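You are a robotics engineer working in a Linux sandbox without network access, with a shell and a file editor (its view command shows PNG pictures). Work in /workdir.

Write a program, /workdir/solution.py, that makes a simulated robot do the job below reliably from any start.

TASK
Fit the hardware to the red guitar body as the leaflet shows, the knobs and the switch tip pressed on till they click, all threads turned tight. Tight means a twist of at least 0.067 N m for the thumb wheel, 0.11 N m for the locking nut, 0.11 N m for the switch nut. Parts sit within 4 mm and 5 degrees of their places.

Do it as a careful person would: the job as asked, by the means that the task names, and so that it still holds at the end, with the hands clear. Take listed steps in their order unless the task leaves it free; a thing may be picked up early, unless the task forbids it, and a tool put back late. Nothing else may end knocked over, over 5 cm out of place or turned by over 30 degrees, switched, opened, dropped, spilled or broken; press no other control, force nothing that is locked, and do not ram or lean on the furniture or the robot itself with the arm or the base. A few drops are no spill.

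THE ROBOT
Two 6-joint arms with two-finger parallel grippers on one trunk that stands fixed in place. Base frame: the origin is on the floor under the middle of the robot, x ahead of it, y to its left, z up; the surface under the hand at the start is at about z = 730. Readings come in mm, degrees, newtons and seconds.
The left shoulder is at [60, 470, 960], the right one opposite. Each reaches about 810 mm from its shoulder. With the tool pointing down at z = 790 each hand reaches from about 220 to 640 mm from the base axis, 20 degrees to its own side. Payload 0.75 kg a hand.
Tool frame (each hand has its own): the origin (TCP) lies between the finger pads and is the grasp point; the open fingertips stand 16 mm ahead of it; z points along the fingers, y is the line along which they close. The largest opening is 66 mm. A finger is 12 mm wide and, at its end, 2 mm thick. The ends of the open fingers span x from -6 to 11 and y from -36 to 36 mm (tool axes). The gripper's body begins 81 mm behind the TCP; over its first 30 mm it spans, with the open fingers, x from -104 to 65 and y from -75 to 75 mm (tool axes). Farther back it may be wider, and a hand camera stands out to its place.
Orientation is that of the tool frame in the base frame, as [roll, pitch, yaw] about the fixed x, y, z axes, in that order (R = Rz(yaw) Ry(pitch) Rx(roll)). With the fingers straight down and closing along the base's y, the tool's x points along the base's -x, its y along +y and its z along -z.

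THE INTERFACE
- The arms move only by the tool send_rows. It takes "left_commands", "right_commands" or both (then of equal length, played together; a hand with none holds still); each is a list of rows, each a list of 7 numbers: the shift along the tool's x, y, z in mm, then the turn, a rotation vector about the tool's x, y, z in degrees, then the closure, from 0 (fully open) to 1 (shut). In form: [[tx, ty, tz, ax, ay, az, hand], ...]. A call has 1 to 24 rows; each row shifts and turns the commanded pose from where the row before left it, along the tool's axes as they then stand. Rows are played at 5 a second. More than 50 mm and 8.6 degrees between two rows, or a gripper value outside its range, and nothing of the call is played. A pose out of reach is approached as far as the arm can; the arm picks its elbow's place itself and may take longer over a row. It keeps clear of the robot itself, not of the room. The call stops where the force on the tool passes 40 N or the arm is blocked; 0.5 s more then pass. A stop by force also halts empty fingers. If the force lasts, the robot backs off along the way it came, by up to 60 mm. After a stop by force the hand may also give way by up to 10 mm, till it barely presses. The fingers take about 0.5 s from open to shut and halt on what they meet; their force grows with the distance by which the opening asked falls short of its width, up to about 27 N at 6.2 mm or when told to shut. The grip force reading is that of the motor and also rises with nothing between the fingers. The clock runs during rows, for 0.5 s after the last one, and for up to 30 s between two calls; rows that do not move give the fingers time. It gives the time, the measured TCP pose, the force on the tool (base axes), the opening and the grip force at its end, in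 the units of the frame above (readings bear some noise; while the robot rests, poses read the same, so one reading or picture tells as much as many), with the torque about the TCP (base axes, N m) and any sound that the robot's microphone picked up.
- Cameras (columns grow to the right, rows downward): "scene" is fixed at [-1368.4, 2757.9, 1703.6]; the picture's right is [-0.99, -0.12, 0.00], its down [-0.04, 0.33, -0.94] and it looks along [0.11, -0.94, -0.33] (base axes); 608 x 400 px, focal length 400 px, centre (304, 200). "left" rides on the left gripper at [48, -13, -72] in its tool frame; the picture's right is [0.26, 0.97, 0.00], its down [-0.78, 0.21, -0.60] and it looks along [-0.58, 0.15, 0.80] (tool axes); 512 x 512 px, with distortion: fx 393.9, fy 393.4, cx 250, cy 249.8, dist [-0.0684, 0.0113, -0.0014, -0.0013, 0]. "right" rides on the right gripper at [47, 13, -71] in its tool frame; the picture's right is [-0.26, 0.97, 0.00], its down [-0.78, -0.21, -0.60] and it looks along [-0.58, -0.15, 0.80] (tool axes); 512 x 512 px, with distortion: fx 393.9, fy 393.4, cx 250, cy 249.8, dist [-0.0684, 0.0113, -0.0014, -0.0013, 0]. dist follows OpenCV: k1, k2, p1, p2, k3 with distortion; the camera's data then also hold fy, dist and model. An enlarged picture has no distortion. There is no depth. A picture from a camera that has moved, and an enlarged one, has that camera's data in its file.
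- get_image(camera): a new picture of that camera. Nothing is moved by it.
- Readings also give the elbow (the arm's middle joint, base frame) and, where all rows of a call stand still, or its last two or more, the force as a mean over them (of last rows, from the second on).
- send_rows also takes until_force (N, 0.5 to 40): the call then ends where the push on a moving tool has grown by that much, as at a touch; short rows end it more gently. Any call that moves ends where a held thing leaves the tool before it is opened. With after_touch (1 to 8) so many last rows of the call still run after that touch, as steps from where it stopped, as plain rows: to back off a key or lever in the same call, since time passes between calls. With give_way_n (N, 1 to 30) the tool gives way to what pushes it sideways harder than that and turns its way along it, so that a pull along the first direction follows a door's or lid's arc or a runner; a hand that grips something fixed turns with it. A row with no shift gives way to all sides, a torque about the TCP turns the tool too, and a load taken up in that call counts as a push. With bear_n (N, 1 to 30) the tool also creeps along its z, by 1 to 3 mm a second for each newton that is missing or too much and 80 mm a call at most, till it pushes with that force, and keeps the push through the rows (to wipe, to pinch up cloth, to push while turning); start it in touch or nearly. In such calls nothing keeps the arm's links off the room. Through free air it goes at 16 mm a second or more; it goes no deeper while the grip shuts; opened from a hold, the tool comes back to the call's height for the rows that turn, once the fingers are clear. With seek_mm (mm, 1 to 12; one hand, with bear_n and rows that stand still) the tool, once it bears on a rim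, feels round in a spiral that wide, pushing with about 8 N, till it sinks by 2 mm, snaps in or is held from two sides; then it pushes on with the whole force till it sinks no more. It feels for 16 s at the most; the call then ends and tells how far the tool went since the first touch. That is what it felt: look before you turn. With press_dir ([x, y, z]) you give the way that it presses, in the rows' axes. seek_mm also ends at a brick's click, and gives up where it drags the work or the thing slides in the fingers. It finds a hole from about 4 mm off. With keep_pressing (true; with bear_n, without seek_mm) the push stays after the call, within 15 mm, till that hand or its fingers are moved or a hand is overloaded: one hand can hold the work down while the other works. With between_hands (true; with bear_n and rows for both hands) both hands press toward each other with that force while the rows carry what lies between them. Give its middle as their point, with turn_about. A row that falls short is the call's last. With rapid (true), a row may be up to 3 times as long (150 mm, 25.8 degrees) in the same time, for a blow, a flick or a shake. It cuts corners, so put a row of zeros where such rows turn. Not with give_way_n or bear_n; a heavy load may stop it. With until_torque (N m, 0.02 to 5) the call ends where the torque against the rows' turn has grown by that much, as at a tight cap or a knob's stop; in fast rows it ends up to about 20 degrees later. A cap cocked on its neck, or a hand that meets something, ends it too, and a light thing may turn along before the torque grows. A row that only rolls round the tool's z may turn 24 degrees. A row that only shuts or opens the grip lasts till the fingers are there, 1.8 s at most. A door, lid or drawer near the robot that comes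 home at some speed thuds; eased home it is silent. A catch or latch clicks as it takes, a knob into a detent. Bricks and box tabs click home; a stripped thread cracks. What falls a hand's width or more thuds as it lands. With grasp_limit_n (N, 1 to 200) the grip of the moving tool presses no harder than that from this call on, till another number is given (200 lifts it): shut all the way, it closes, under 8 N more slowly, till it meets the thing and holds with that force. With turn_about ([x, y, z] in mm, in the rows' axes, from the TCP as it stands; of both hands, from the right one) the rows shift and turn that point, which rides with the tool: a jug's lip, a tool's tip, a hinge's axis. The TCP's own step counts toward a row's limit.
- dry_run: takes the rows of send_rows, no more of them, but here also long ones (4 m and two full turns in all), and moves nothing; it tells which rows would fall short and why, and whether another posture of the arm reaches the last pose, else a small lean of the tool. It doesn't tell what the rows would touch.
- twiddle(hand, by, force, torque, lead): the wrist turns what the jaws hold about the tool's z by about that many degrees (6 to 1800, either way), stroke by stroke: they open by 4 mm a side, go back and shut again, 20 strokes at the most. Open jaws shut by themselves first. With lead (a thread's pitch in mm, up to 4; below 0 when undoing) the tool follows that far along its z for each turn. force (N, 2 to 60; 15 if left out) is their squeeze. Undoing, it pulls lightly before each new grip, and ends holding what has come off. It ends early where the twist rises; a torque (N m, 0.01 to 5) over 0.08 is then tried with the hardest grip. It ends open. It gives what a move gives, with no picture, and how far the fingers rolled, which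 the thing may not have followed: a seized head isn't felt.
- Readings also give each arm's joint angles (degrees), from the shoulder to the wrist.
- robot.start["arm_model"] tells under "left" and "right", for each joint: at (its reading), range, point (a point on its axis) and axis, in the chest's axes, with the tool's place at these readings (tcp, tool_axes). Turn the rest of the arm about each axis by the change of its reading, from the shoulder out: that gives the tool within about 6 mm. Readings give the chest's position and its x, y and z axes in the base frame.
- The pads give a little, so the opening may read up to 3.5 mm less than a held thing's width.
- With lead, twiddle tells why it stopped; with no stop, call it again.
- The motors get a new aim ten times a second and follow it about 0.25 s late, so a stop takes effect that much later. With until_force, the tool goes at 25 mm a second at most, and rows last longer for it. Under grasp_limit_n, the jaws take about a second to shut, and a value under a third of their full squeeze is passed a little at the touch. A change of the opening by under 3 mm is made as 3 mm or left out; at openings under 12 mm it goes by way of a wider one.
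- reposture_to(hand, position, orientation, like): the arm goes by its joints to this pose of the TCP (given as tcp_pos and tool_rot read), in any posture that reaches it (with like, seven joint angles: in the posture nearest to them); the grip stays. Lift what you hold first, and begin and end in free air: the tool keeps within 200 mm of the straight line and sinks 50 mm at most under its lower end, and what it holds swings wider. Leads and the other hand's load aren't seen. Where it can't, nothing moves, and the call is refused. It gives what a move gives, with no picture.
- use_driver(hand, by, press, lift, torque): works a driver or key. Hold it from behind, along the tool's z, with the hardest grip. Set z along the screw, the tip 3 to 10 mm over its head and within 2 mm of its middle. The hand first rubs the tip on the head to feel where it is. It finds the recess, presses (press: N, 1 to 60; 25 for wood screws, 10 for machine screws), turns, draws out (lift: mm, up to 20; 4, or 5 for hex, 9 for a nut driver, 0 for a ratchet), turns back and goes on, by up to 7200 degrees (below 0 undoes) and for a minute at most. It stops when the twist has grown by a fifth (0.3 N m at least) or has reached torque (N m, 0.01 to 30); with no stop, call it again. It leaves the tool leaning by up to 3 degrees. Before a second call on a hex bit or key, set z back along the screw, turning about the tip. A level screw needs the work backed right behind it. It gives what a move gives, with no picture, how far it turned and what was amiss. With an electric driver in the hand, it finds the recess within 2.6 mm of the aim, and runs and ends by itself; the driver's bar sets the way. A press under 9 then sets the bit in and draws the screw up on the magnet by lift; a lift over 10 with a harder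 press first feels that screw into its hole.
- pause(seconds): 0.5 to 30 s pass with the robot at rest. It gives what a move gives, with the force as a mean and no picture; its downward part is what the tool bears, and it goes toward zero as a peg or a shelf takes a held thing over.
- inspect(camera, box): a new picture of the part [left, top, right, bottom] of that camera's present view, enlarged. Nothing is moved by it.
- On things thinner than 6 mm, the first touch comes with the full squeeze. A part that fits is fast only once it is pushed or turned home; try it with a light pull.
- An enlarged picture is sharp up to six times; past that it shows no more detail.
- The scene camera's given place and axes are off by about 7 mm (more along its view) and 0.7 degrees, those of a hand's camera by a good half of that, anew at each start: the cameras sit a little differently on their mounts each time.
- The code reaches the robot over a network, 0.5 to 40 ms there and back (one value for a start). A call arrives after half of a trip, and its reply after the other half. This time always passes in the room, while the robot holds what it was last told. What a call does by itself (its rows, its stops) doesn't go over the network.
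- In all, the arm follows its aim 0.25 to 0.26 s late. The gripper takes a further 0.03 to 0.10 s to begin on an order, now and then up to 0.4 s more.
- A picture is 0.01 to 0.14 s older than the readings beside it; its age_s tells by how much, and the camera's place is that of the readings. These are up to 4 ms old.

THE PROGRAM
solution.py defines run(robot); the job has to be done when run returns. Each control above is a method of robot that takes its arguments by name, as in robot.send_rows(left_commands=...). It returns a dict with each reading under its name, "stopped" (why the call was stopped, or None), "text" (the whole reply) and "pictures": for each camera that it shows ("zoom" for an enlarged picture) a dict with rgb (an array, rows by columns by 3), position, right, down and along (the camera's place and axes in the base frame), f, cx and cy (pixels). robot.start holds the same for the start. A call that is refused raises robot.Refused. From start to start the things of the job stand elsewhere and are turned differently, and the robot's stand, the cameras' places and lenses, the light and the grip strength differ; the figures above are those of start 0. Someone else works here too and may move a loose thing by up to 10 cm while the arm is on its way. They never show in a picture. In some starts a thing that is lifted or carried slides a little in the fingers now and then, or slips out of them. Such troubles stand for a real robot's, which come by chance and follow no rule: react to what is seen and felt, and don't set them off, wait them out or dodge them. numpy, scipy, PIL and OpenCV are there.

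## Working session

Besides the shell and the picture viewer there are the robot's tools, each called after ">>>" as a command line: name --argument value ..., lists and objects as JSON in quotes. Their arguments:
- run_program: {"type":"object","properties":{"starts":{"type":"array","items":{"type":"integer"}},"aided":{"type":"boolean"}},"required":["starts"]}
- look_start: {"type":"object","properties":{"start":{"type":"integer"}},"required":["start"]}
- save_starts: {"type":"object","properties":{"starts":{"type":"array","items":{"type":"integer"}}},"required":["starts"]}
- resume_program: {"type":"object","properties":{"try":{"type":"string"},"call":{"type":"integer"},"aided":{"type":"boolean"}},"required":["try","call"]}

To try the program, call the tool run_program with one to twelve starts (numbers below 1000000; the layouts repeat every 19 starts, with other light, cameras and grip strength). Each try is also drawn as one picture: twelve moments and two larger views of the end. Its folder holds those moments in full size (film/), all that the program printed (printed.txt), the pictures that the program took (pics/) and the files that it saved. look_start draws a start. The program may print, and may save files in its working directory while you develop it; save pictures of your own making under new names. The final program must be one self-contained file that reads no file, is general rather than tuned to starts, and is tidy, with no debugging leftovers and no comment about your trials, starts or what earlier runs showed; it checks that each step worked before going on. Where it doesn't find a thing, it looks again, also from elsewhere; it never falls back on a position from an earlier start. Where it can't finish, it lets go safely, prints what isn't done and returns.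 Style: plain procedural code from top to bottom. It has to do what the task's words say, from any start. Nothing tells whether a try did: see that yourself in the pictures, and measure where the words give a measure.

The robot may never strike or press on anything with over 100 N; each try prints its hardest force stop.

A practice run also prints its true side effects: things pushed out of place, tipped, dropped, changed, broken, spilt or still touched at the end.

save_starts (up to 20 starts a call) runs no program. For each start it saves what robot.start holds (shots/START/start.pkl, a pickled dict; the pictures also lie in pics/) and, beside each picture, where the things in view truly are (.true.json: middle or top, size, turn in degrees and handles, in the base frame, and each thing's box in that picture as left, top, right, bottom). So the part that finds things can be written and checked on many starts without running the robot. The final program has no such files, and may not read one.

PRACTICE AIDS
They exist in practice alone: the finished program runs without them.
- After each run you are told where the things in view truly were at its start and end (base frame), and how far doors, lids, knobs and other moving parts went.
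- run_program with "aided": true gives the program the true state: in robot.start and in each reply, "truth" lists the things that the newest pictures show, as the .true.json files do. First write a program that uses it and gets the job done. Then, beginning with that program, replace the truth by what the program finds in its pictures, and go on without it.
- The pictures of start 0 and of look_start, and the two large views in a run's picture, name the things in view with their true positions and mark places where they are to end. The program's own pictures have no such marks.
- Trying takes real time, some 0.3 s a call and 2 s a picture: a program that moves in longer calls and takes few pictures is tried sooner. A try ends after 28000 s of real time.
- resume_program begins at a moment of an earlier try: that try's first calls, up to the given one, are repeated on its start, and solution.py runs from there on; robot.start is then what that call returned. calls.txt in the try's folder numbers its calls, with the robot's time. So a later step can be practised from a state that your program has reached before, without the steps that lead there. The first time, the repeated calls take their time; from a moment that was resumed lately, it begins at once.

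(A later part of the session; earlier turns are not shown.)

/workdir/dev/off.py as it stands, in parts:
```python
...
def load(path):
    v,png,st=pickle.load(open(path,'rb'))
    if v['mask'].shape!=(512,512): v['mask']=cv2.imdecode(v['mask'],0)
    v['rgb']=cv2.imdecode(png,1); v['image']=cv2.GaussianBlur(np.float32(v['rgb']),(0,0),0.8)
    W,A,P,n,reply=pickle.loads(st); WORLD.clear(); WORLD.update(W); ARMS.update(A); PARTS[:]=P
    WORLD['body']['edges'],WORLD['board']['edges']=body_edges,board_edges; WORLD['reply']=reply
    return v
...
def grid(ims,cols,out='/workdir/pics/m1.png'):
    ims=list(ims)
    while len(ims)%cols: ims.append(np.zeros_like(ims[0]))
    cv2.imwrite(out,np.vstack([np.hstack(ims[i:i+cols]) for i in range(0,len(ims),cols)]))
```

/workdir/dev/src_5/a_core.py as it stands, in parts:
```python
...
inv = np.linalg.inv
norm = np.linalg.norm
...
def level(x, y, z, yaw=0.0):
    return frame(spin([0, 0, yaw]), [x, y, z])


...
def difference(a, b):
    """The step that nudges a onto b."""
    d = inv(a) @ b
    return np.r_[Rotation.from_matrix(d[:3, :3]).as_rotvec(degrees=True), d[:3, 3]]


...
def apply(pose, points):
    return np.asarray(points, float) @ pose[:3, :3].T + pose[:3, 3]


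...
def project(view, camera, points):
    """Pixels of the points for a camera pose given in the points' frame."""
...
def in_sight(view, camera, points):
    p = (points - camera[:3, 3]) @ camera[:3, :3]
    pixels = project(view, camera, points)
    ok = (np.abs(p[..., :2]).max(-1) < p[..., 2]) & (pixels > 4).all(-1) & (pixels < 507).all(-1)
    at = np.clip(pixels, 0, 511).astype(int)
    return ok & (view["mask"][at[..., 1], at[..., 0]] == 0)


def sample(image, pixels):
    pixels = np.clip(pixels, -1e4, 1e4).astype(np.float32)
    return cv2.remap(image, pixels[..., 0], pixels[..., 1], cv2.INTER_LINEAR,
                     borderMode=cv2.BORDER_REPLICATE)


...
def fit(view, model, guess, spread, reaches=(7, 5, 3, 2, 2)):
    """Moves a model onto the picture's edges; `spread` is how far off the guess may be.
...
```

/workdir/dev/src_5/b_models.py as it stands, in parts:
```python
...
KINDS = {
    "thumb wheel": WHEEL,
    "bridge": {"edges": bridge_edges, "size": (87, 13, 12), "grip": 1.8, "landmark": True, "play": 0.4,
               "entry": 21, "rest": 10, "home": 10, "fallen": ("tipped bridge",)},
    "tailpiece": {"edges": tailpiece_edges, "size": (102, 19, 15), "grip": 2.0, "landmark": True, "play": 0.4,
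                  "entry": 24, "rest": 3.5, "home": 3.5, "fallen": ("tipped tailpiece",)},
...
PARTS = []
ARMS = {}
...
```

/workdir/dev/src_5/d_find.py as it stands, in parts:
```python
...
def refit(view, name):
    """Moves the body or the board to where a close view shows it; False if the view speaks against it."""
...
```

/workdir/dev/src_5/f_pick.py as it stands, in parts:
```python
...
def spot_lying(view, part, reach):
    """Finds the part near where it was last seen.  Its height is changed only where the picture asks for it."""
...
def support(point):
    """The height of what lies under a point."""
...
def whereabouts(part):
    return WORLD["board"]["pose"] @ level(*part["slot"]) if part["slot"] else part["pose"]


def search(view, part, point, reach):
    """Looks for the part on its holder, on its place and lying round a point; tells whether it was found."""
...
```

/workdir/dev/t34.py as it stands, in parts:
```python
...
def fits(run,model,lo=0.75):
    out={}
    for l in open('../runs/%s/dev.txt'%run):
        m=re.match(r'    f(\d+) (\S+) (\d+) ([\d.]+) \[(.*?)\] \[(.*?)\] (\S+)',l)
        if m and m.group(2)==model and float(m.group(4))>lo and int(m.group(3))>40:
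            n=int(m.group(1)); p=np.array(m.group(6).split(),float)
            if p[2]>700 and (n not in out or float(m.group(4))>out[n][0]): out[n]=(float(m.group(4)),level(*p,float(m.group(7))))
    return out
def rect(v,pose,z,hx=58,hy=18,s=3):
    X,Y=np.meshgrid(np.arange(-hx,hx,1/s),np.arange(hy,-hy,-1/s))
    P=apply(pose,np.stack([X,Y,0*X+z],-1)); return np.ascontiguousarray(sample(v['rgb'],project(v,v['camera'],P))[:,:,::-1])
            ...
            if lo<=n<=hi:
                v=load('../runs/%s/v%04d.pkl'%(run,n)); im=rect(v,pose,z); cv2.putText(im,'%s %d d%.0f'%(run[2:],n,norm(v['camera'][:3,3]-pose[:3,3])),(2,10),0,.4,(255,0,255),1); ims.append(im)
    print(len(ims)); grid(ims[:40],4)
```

```bash
cd /workdir/dev; cat > t37.py <<'E'
from off import *
import re,collections
# depth bias of the loose fit on parts that lie level (views of take_hold)
res=collections.defaultdict(list)
for d in sorted(glob.glob('../runs/066*'))[:8]:
    L=open(d+'/dev.txt').read().split('\n'); idx=None
    for l in L:
        if l.startswith('== checkpoint i'): idx=int(l.split()[2][1:]); done=False
        m=re.match(r'= (pick|find_part) .*-> True calls (\d+)-(\d+)',l)
        if m and idx in (2,3,6,7,8,9,10,4,12) and not done:
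            done=m.group(1)=='pick'
            for n in range(int(m.group(2)),int(m.group(3))):
                try: v=load(d+'/v%04d.pkl'%n)
                except Exception: continue
                p=PARTS[idx]
                if ARMS[v['hand']]['holds']: continue
                if m.group(1)=='find_part':
                    if not search(v,p,p['pose'][:3,3],150): continue
                else:
                    if p['slot']: refit(v,'board'); p['pose']=whereabouts(p)
                    if not spot_lying(v,p,14): continue
                f=fit(v,KINDS[p['kind']]['edges'],p['pose'],[8,8,4,8,8,12],(7,5,3,2,2))
                dist=norm(v['camera'][:3,3]-p['pose'][:3,3])
                res[p['kind'],int(np.digitize(dist,[100,125,220]))].append(np.r_[dist,difference(p['pose'],f['pose']),f['share']])
for k in sorted(res):
    a=np.array(res[k]); print('%-18s'%k[0],len(a),a.mean(0).round(1),a.std(0)[1:7].round(1))
E
python3 t37.py
```

```text
bridge             3 [96.7 -2.5 -0.4  0.   0.2 -0.3 -0.3  0.9] [0.5 0.1 0.  0.1 0.1 0. ]
bridge             13 [107.3  -2.3  -0.5   0.   -0.1  -0.3   0.1   0.9] [0.9 0.5 0.1 0.2 0.1 0.3]
bridge             8 [144.4  -0.3   0.6   0.    0.8  -0.   -0.3   1. ] [0.6 0.9 0.1 1.3 0.1 1.3]
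bridge             2 [514.3 -11.   -1.3  -1.6   1.6  -2.2  -1.    0.7] [0.6 1.1 1.7 1.1 0.  0. ]
covered pickup     13 [116.5  -0.3  -0.   -0.   -0.   -0.1   0.1   0.9] [0.2 0.2 0.  0.1 0.1 0.2]
covered pickup     8 [154.8  -0.4  -0.1  -0.    0.   -0.1  -0.    1. ] [0.4 0.2 0.  0.1 0.2 0.5]
locking nut        1 [97.1 -0.3  0.4  0.   0.2 -0.1 -0.4  1. ] [0. 0. 0. 0. 0. 0.]
locking nut        15 [107.9  -0.7   0.4   0.    0.1  -0.2  -0.3   1. ] [0.5 0.3 0.  0.2 0.1 0.2]
locking nut        8 [147.5  -0.6  -0.2  -0.    0.1  -0.2  -0.1   1. ] [0.5 0.7 0.  0.3 0.1 0.5]
open-coil pickup   15 [116.8  -0.1  -0.6  -0.1   0.2   0.   -0.1   0.9] [0.2 0.2 0.1 0.2 0.1 0.2]
open-coil pickup   12 [153.5  -0.3  -0.6  -0.1   0.3  -0.   -0.3   1. ] [0.2 0.3 0.1 0.2 0.1 0.6]
open-coil pickup   8 [477.7   0.4   0.    0.2  -0.5  -0.3   0.3   1. ] [0.4 0.2 0.2 1.  1.2 0.8]
pickup ring        4 [97.5 -0.9 -0.2 -0.   0.  -0.  -0.1  0.8] [0.2 0.1 0.  0.  0.  0. ]
pickup ring        22 [107.5  -1.2  -0.1   0.    0.   -0.   -0.1   0.8] [0.9 0.1 0.  0.  0.  0.1]
pickup ring        13 [142.3  -0.9   0.3  -0.   -0.   -0.    0.1   1. ] [0.5 0.3 0.  0.1 0.  0.2]
switch washer      5 [96.8 -0.7 -0.2 -0.  -0.1 -0.   0.2  1. ] [0.2 0.  0.  0.1 0.  0.1]
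switch washer      9 [106.2  -0.7  -0.   -0.   -0.1  -0.    0.3   1. ] [0.2 0.2 0.  0.1 0.  0.2]
switch washer      7 [143.6  -0.4   0.6   0.   -0.2   0.    0.5   1. ] [0.4 0.2 0.  0.1 0.  0.3]
tailpiece          2 [94.3 -0.8 -0.2 -0.1 -0.1 -0.1  0.   0.8] [0.5 0.1 0.  0.1 0.1 0.1]
tailpiece          14 [105.8  -0.8  -0.2  -0.   -0.1  -0.1   0.1   0.9] [1.  0.3 0.  0.2 0.2 0.3]
tailpiece          8 [142.7  -0.2  -0.1   0.    1.1   0.1  -1.    1. ] [0.4 0.9 0.1 1.7 0.2 1.9]
tailpiece          3 [596.4  -6.    0.   -0.1   0.   -0.1  -0.2   0.8] [10.1  1.   0.5  0.1  0.6  0.3]
volume knob        1 [98.2 -0.3  0.1 -0.9 -0.1 -0.   0.2  1. ] [0. 0. 0. 0. 0. 0.]
volume knob        9 [108.8  -0.8   0.3   0.7  -0.1  -0.2   0.2   0.9] [0.7 0.4 1.6 0.1 0.2 0.1]
volume knob        5 [149.   -0.8  -0.2   0.1  -0.2  -0.2   0.7   1. ] [0.4 0.4 0.4 0.1 0.1 0.3]
```

```bash
cd /workdir/dev; cat > t38.py <<'E'
from t34 import *
import sys
model=sys.argv[1]; z={'tailpiece':11,'bridge':9}[model]
ims=[]
for run in sys.argv[2:]:
    F=fits(run,model,0.85); k=0
    for n,(sh,pose) in F.items():
        v=load('../runs/%s/v%04d.pkl'%(run,n)); d=norm(v['camera'][:3,3]-pose[:3,3])
        if ARMS[v['hand']]['holds'] or not 125<d<260: continue
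        im=rect(v,pose,z,58,16,3.2); cv2.putText(im,'%s %d d%.0f'%(run[9:],n,d),(2,10),0,.4,(255,0,255),1); ims.append(im)
print(len(ims)); grid(ims[:44],4)
E
rm -f ../pics/m1.png; python3 t38.py tailpiece 066_start114 066_start100 066_start101 066_start102 066_start103 066_start104 066_start105 066_start106 066_start107 066_start108 066_start109 066_start118
```

```text
36
```

View /workdir/pics/m1.png

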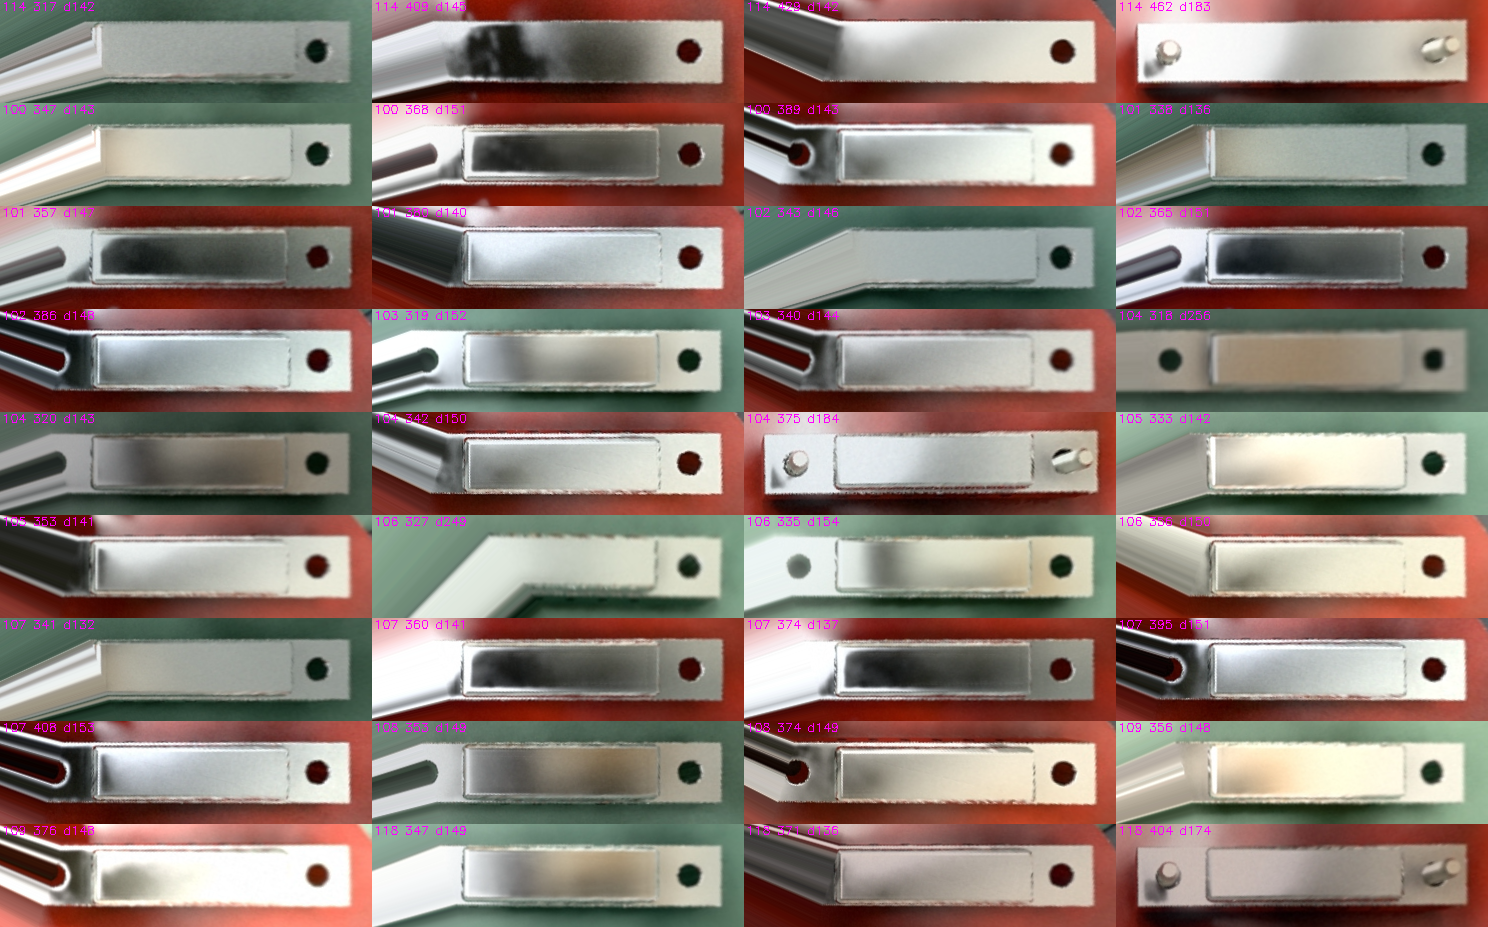

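```bash
cd /workdir/dev; cat > t39.py <<'E'
from t34 import *
def score(v,pose,L,W,H):
    def slopes(xs,side):
        P=apply(pose,[[(x,side*y,H-2) for x in xs] for y in np.arange(W-1.5,W+7,0.5)])
        ok=in_sight(v,v['camera'],P).all(0)
        return np.diff(sample(v['image'],project(v,v['camera'],P))[:,ok].mean(1),axis=0)
    ends=[s*x for s in (-1,1) for x in np.arange(33,L-1)]
    return [np.abs(slopes(range(-26,27),s)-slopes(ends,s)).sum()/3 for s in (1,-1)]
for run,lo,hi,dim in (('055_start53',180,205,(43.3,4.5,13)),('056_start55',300,330,(43.3,4.5,13)),('058_start73',295,320,(43.3,4.5,13)),('066_start114',341,392,(51,5.5,19)),('058_start78',330,420,(51,5.5,19)),('058_start79',300,400,(51,5.5,19)),('055_start45',100,400,(51,5.5,19))):
    for n,(sh,pose) in fits(run,'<l').items():
        if lo<=n<=hi:
            v=load('../runs/%s/v%04d.pkl'%(run,n)); e=apply(inv(pose),v['camera'][:3,3])
            print(run,n,'%.2f'%sh,e.round(),np.round(score(v,pose,*dim)))
E
python3 t39.py 2>&1 | grep -v Warn | head -40
cat > t40.py <<'E'
from off import *
import re
# height over the support of bridge and tailpiece in the close views before the grip
for d in sorted(glob.glob('../runs/066*')+glob.glob('../runs/058*')):
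    L=open(d+'/dev.txt').read().split('\n'); idx=None; out=[]
    for l in L:
        if l.startswith('== checkpoint i'): idx=int(l.split()[2][1:])
        m=re.match(r'= pick (\w+) (bridge|tailpiece) -> \w+ calls (\d+)-(\d+)',l)
        if m:
            o=[]
            for n in range(int(m.group(3)),int(m.group(4))):
                try: v=load(d+'/v%04d.pkl'%n)
                except Exception: continue
                p=PARTS[idx]
                if ARMS[v['hand']]['holds'] or not spot_lying(v,p,14): continue
                f=fit(v,KINDS[p['kind']]['edges'],p['pose'],[3,3,4,8,8,12],(7,5,3,2,2))
                s0=support(f['pose'][:3,3]); refit(v,'body'); s=support(f['pose'][:3,3])
                o.append('%.1f'%(f['pose'][2,3]-s0)+('/%.1f'%(f['pose'][2,3]-s) if s>750 else ''))
            out.append('%s%s:'%(m.group(1)[0],m.group(2)[0].upper())+','.join(o[1:]))
    print(d[8:],*out)
E
python3 t40.py
```

```text
055_start53 185 0.77 [-137.   14.  252.] [104.  20.]
055_start53 189 0.78 [-136.   -2.  216.] [83. 26.]
055_start53 191 0.82 [-182.  116.  282.] [18. 79.]
055_start53 197 0.78 [-48. -12. 106.] [ 71. 218.]
056_start55 312 0.90 [-132. -112.  262.] [ 80. 197.]
056_start55 315 0.92 [-75. -14. 157.] [ 88. 339.]
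056_start55 317 0.94 [-48. -14. 146.] [149. 245.]
056_start55 319 0.82 [-48. -14. 106.] [152. 249.]
058_start73 305 0.98 [-110.  111.  263.] [62. 31.]
058_start73 307 0.98 [-71. -11. 154.] [ 25. 186.]
058_start73 309 0.93 [-43. -13. 142.] [ 82. 288.]
058_start73 311 0.95 [-46. -14. 102.] [ 41. 274.]
058_start73 313 0.93 [-44. -12.  92.] [ 24. 264.]
058_start73 317 0.89 [-44. -15.  92.] [143. 244.]
058_start73 320 0.86 [-48.  53.  74.] [148.  18.]
066_start114 342 1.00 [-180.  -18.  196.] [122.  29.]
066_start114 344 1.00 [-73. -13. 123.] [184.  77.]
066_start114 346 0.90 [-80. -13.  77.] [160.  54.]
066_start114 350 0.95 [-75. -13.  71.] [173.  64.]
066_start114 354 0.90 [-77. -11.  73.] [175. 153.]
066_start114 356 0.96 [-77. -14.  70.] [321. 104.]
066_start114 376 0.95 [  75. -186.  231.] [183.  32.]
066_start114 379 0.96 [-71. -11. 154.] [331.  86.]
066_start114 381 0.93 [-44. -12. 148.] [317.  45.]
066_start114 383 0.84 [-44. -11. 105.] [256.  93.]
066_start114 387 0.90 [-44. -13.  96.] [257. 122.]
066_start114 391 0.81 [-40. -12.  94.] [301. 180.]
058_start78 399 0.82 [ -84. -148.  229.] [273.  10.]
058_start45 lB:-0.1,-0.3 rB:-0.2/-0.2,-0.5/-0.5 lT:-0.2,-0.5 lT:-1.7/-1.7,-1.4/-1.6 rT:0.1/0.1,0.1/0.1
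058_start73 lB:-1.0,-1.4 lB:-1.1/-1.4,-0.8/-1.2 rB:-0.6/-0.6,-1.0/-1.0 rT:-0.2/-0.5,-0.2/-0.3,-0.3/-0.2
058_start74 lB:0.6,1.0 rB:-0.3/-0.3,-0.6/-0.6 lT:1.0,1.1 lT:-2.0/-1.4,-1.8/-1.3 rT:-0.1/-0.1,-0.1/-0.1
058_start75 lB:0.7,0.4 lB:-1.5/-0.7,-1.7/-0.5 rB:-2.1/-2.1,-2.5/-2.5 lT:-0.6,-0.4 rT:-0.8/-0.8,-1.0/-1.0
058_start76 lB:1.3,1.0 rB:-1.2/-1.2,-0.8/-0.8 lT:2.6,2.9 lT:-1.9/-1.6,-2.1/-1.6 rT:-1.8/-1.8,-1.8/-1.8
058_start77 lB:-2.2,-2.1 rB:-1.6/-1.6,-1.4/-1.4 rB:-1.5/-1.5,-0.8/-0.8 lT:-2.8,-3.0 rT:-1.6/-1.6,-1.1/-1.1
058_start78 lB:0.2,0.4 lB:-1.8/-1.1,-1.3/-0.8 rB:-1.9/-1.9,-1.8/-1.8 rT:-0.5/-0.7,-0.4/-0.4,-0.2/-0.2
058_start79 lB:-2.8,-2.7 rB:-0.9/-0.9,-1.0/-1.0 lT: lT:-3.3,-2.4 lT:-1.8/-1.0,-1.8/-0.9 rT:-1.7/-1.7,-1.5/-1.5
058_start81 lB: lB:-1.4,-1.5 rB:-1.4/-1.4,-1.6/-1.6 lT:-1.9,-2.2 lT:-2.1/-1.6,-2.1/-1.5 rT:-1.8/-1.8,-1.8/-1.8
058_start82 lB:0.0,-1.1 lB:-1.4/-1.6,-1.4/-1.6 rB:-1.5/-1.5,-1.4/-1.4 lT:0.5,0.9 lT:-1.9/-2.0,-1.6/-1.6 rT:-1.4/-1.4,-1.3/-1.3
058_start84 lB:-1.7,-2.6 rB:-0.7/-0.7,-0.7/-0.7 lT:-2.5,-1.9 rT:-0.8/-0.8,-0.8/-0.8
058_start86 lB:-0.5,-0.5 rB:-1.1/-1.1,-1.2/-1.2 lT:0.7,0.7 rT:-0.6/-0.6,-0.2/-0.2
066_start100 lB:-2.2,-2.8 lB:-0.6/-0.9,-0.8/-1.1 rB:-1.0/-1.0,-1.1/-1.1 lT:-2.4,-2.4 lT:-1.3/-1.4,-1.5/-1.6 rT:-0.9/-0.9,-0.8/-0.8
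066_start101 lB:-0.4,-0.4 lB:-1.6/-0.8,-1.3/-0.8 rB:-2.2/-2.2,-2.1/-2.1 lT:1.1,0.9 lT:-1.7/-1.4,-1.7/-1.4 rT:-2.2/-2.2,-1.9/-1.9
066_start102 lB: lB:-0.1,0.1 rB:-0.2/-0.2,-0.5/-0.5 lT:-0.5,-0.3 lT:-2.2/-2.1,-1.7/-1.5 rT:-0.5/-0.5,-0.6/-0.6
066_start103 lB:-1.3,-1.5 rB:-1.1/-1.1,-1.1/-1.1 lT:-1.9,-1.7 rT:-0.5/-0.5,-1.0/-1.0
066_start104 lB:1.2,0.6 rB:-1.2/-1.2,-1.7/-1.7 lT:0.8,0.8 rT:-1.1/-1.1,-0.9/-0.9
066_start105 lB:0.5,0.2 rB:-1.0/-1.0,-0.3/-0.3 lT:0.7,0.9 rT:0.1/0.1,0.1/0.1
066_start106 lB:-2.2,-2.3 rB:-2.3/-2.3,-2.3/-2.3 lT:-2.5,-2.1 rT:-2.1/-2.1,-2.1/-2.1
066_start107 lB:-2.0,-1.9 lB:-1.5/-1.5,-1.5/-1.5 rB:-1.9/-1.9,-1.9/-1.9 lT:-2.2,-1.5 lT:-1.2/-1.4,-1.0/-1.3 lT:-0.6/-1.5,-0.6/-0.2 rT:-0.8/-0.8,-0.8/-0.8 rT:-1.1/-0.8,-1.0/-0.9
066_start108 lB:2.4,1.8 lB:-1.5/-0.9,-1.7/-1.2 rB:-1.0/-1.0,-1.2/-1.2 lT:2.9,3.5 rT:-0.2/-0.2,-0.1/-0.1
066_start109 lB: lB:-3.1,-2.6 lB:-0.9/-0.7,-0.7/-0.6 rB:-1.0/-1.0,-0.9/-0.9 lT:-1.5,-2.1,-1.7 rT:-0.5/-0.5,-0.5/-0.5
066_start114 lB:0.5,2.0,2.0 rB:-2.2/-2.2,-2.2/-2.2 lT:3.6,4.0 lT:2.7/2.5,3.1/2.8 rT:3.7/3.7,4.1/4.1
066_start118 lB:0.1,0.1 lB:-1.5/-1.5,-1.6/-1.5 rB:-1.6/-1.6,-1.8/-1.8 lT:0.7,0.3,0.1 rT:-1.3/-1.3,-0.9/-0.9
```

```bash
cd /workdir/dev; cat > t41.py <<'E'
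from t34 import *
def cue(v,pose,z,w):
    P=apply(pose,[[(x,y,z) for x in np.arange(-34,-22,0.4)] for y in np.arange(-w,w+.1,0.5)])
    if not in_sight(v,v['camera'],P).all(): return None
    light=np.median(sample(v['image'],project(v,v['camera'],P)).mean(-1),0)
    return np.abs(light[6:]+light[:-6]-2*light[3:-3]).max()/2
for model,z,w in (('tailpiece',11,4),('bridge',9,2)):
  out=[]; ref=[]
  for run in sorted(r[8:] for r in glob.glob('../runs/066*')+glob.glob('../runs/058*')+glob.glob('../runs/056*')):
    for n,(sh,pose) in fits(run,model,0.85).items():
        v=load('../runs/%s/v%04d.pkl'%(run,n)); e=apply(inv(pose),v['camera'][:3,3])
        if e[0]>0: pose=pose@level(0,0,0,180); e=apply(inv(pose),v['camera'][:3,3])
        if ARMS[v['hand']]['holds'] or norm(e)>260 or e[0]>-35: continue
        c=cue(v,pose,z,w)
        if c is not None: out.append((round(float(c),1),run[4:],n,int(e[0]),int(e[2]))); ref.append(cue(v,pose@level(24,0,0),z,w))
  out.sort(); print(model,len(out),out[:12],np.percentile([o[0] for o in out],[10,50])); print('  plain middle',np.percentile([r for r in ref if r is not None],[10,50,90,97,100]))
E
python3 t41.py 2>&1 | grep -v Warn
```

```text
tailpiece 223 [(0.4, 'start114', 462, -65, 167), (1.5, 'start55', 475, -70, 234), (1.5, 'start55', 493, -71, 233), (1.8, 'start55', 487, -71, 234), (1.9, 'start55', 499, -70, 232), (2.0, 'start55', 463, -69, 232), (2.2, 'start55', 481, -71, 232), (2.3, 'start114', 433, -60, 80), (2.5, 'start55', 451, -81, 237), (2.5, 'start55', 505, -71, 235), (2.8, 'start114', 431, -58, 88), (2.8, 'start55', 469, -69, 233)] [29.  65.3]
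  plain middle [ 0.96  2.16  3.74  4.59 10.82]
bridge 242 [(0.9, 'start61', 361, -63, 164), (1.2, 'start106', 322, -63, 170), (1.8, 'start100', 273, -77, 76), (1.9, 'start27', 335, -69, 166), (1.9, 'start68', 352, -70, 160), (2.0, 'start108', 348, -74, 164), (2.1, 'start73', 387, -69, 166), (2.3, 'start118', 342, -64, 158), (2.3, 'start66', 318, -65, 161), (2.4, 'start59', 275, -106, 106), (2.5, 'start103', 314, -63, 164), (2.7, 'start59', 277, -107, 62)] [ 3.21 25.2 ]
  plain middle [17.96 39.46 63.62 77.68 97.05]
```

```bash
cd /workdir/dev; cat > t42.py <<'E'
from t34 import *
def cue(v,pose):
    P=apply(pose,[[(x,y,10) for x in np.arange(-33,20,0.4)] for y in np.arange(-3,3.1,0.5)])
    if not in_sight(v,v['camera'],P).all(): return None
    light=np.median(sample(v['image'],project(v,v['camera'],P)).mean(-1),0)
    return np.abs(light[6:]+light[:-6]-2*light[3:-3]).max()/2
ims=[]
for model,z in (('tailpiece',11),('bridge',9)):
  out=[]
  for run in sorted(r[8:] for r in glob.glob('../runs/066*')+glob.glob('../runs/058*')+glob.glob('../runs/056*')):
    for n,(sh,pose) in fits(run,model,0.85).items():
        v=load('../runs/%s/v%04d.pkl'%(run,n)); e=apply(inv(pose),v['camera'][:3,3])
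        if e[0]>0: pose=pose@level(0,0,0,180); e=apply(inv(pose),v['camera'][:3,3])
        if ARMS[v['hand']]['holds'] or norm(e)>260 or e[0]>-35: continue
        c=cue(v,pose)
        if c is not None:
            im=rect(v,pose,z,58,16,3.2); cv2.putText(im,'%s %d d%.0f c%.0f'%(run[:3]+run[9:],n,norm(e),c),(2,10),0,.4,(255,0,255),1); out.append((c,im))
  out.sort(key=lambda o:o[0]); print(model,len(out),np.round([o[0] for o in out[:26]])); ims+=[o[1] for o in (out[:1]+out[1:12:3]+out[12:23] if z==11 else out[:8])]
grid(ims,4)
E
rm -f ../pics/m1.png; python3 t42.py 2>&1 | grep -v Warn
```

```text
tailpiece 225 [ 1.  2.  2.  2.  2.  2.  3.  3.  3.  3.  3.  3.  3. 14. 15. 16. 18. 20. 21. 22. 26. 28. 29. 32. 33. 34.]
bridge 252 [ 8.  9. 10. 10. 10. 11. 11. 12. 13. 13. 13. 13. 13. 14. 14. 14. 14. 14. 15. 15. 15. 16. 16. 16. 17. 17.]
```

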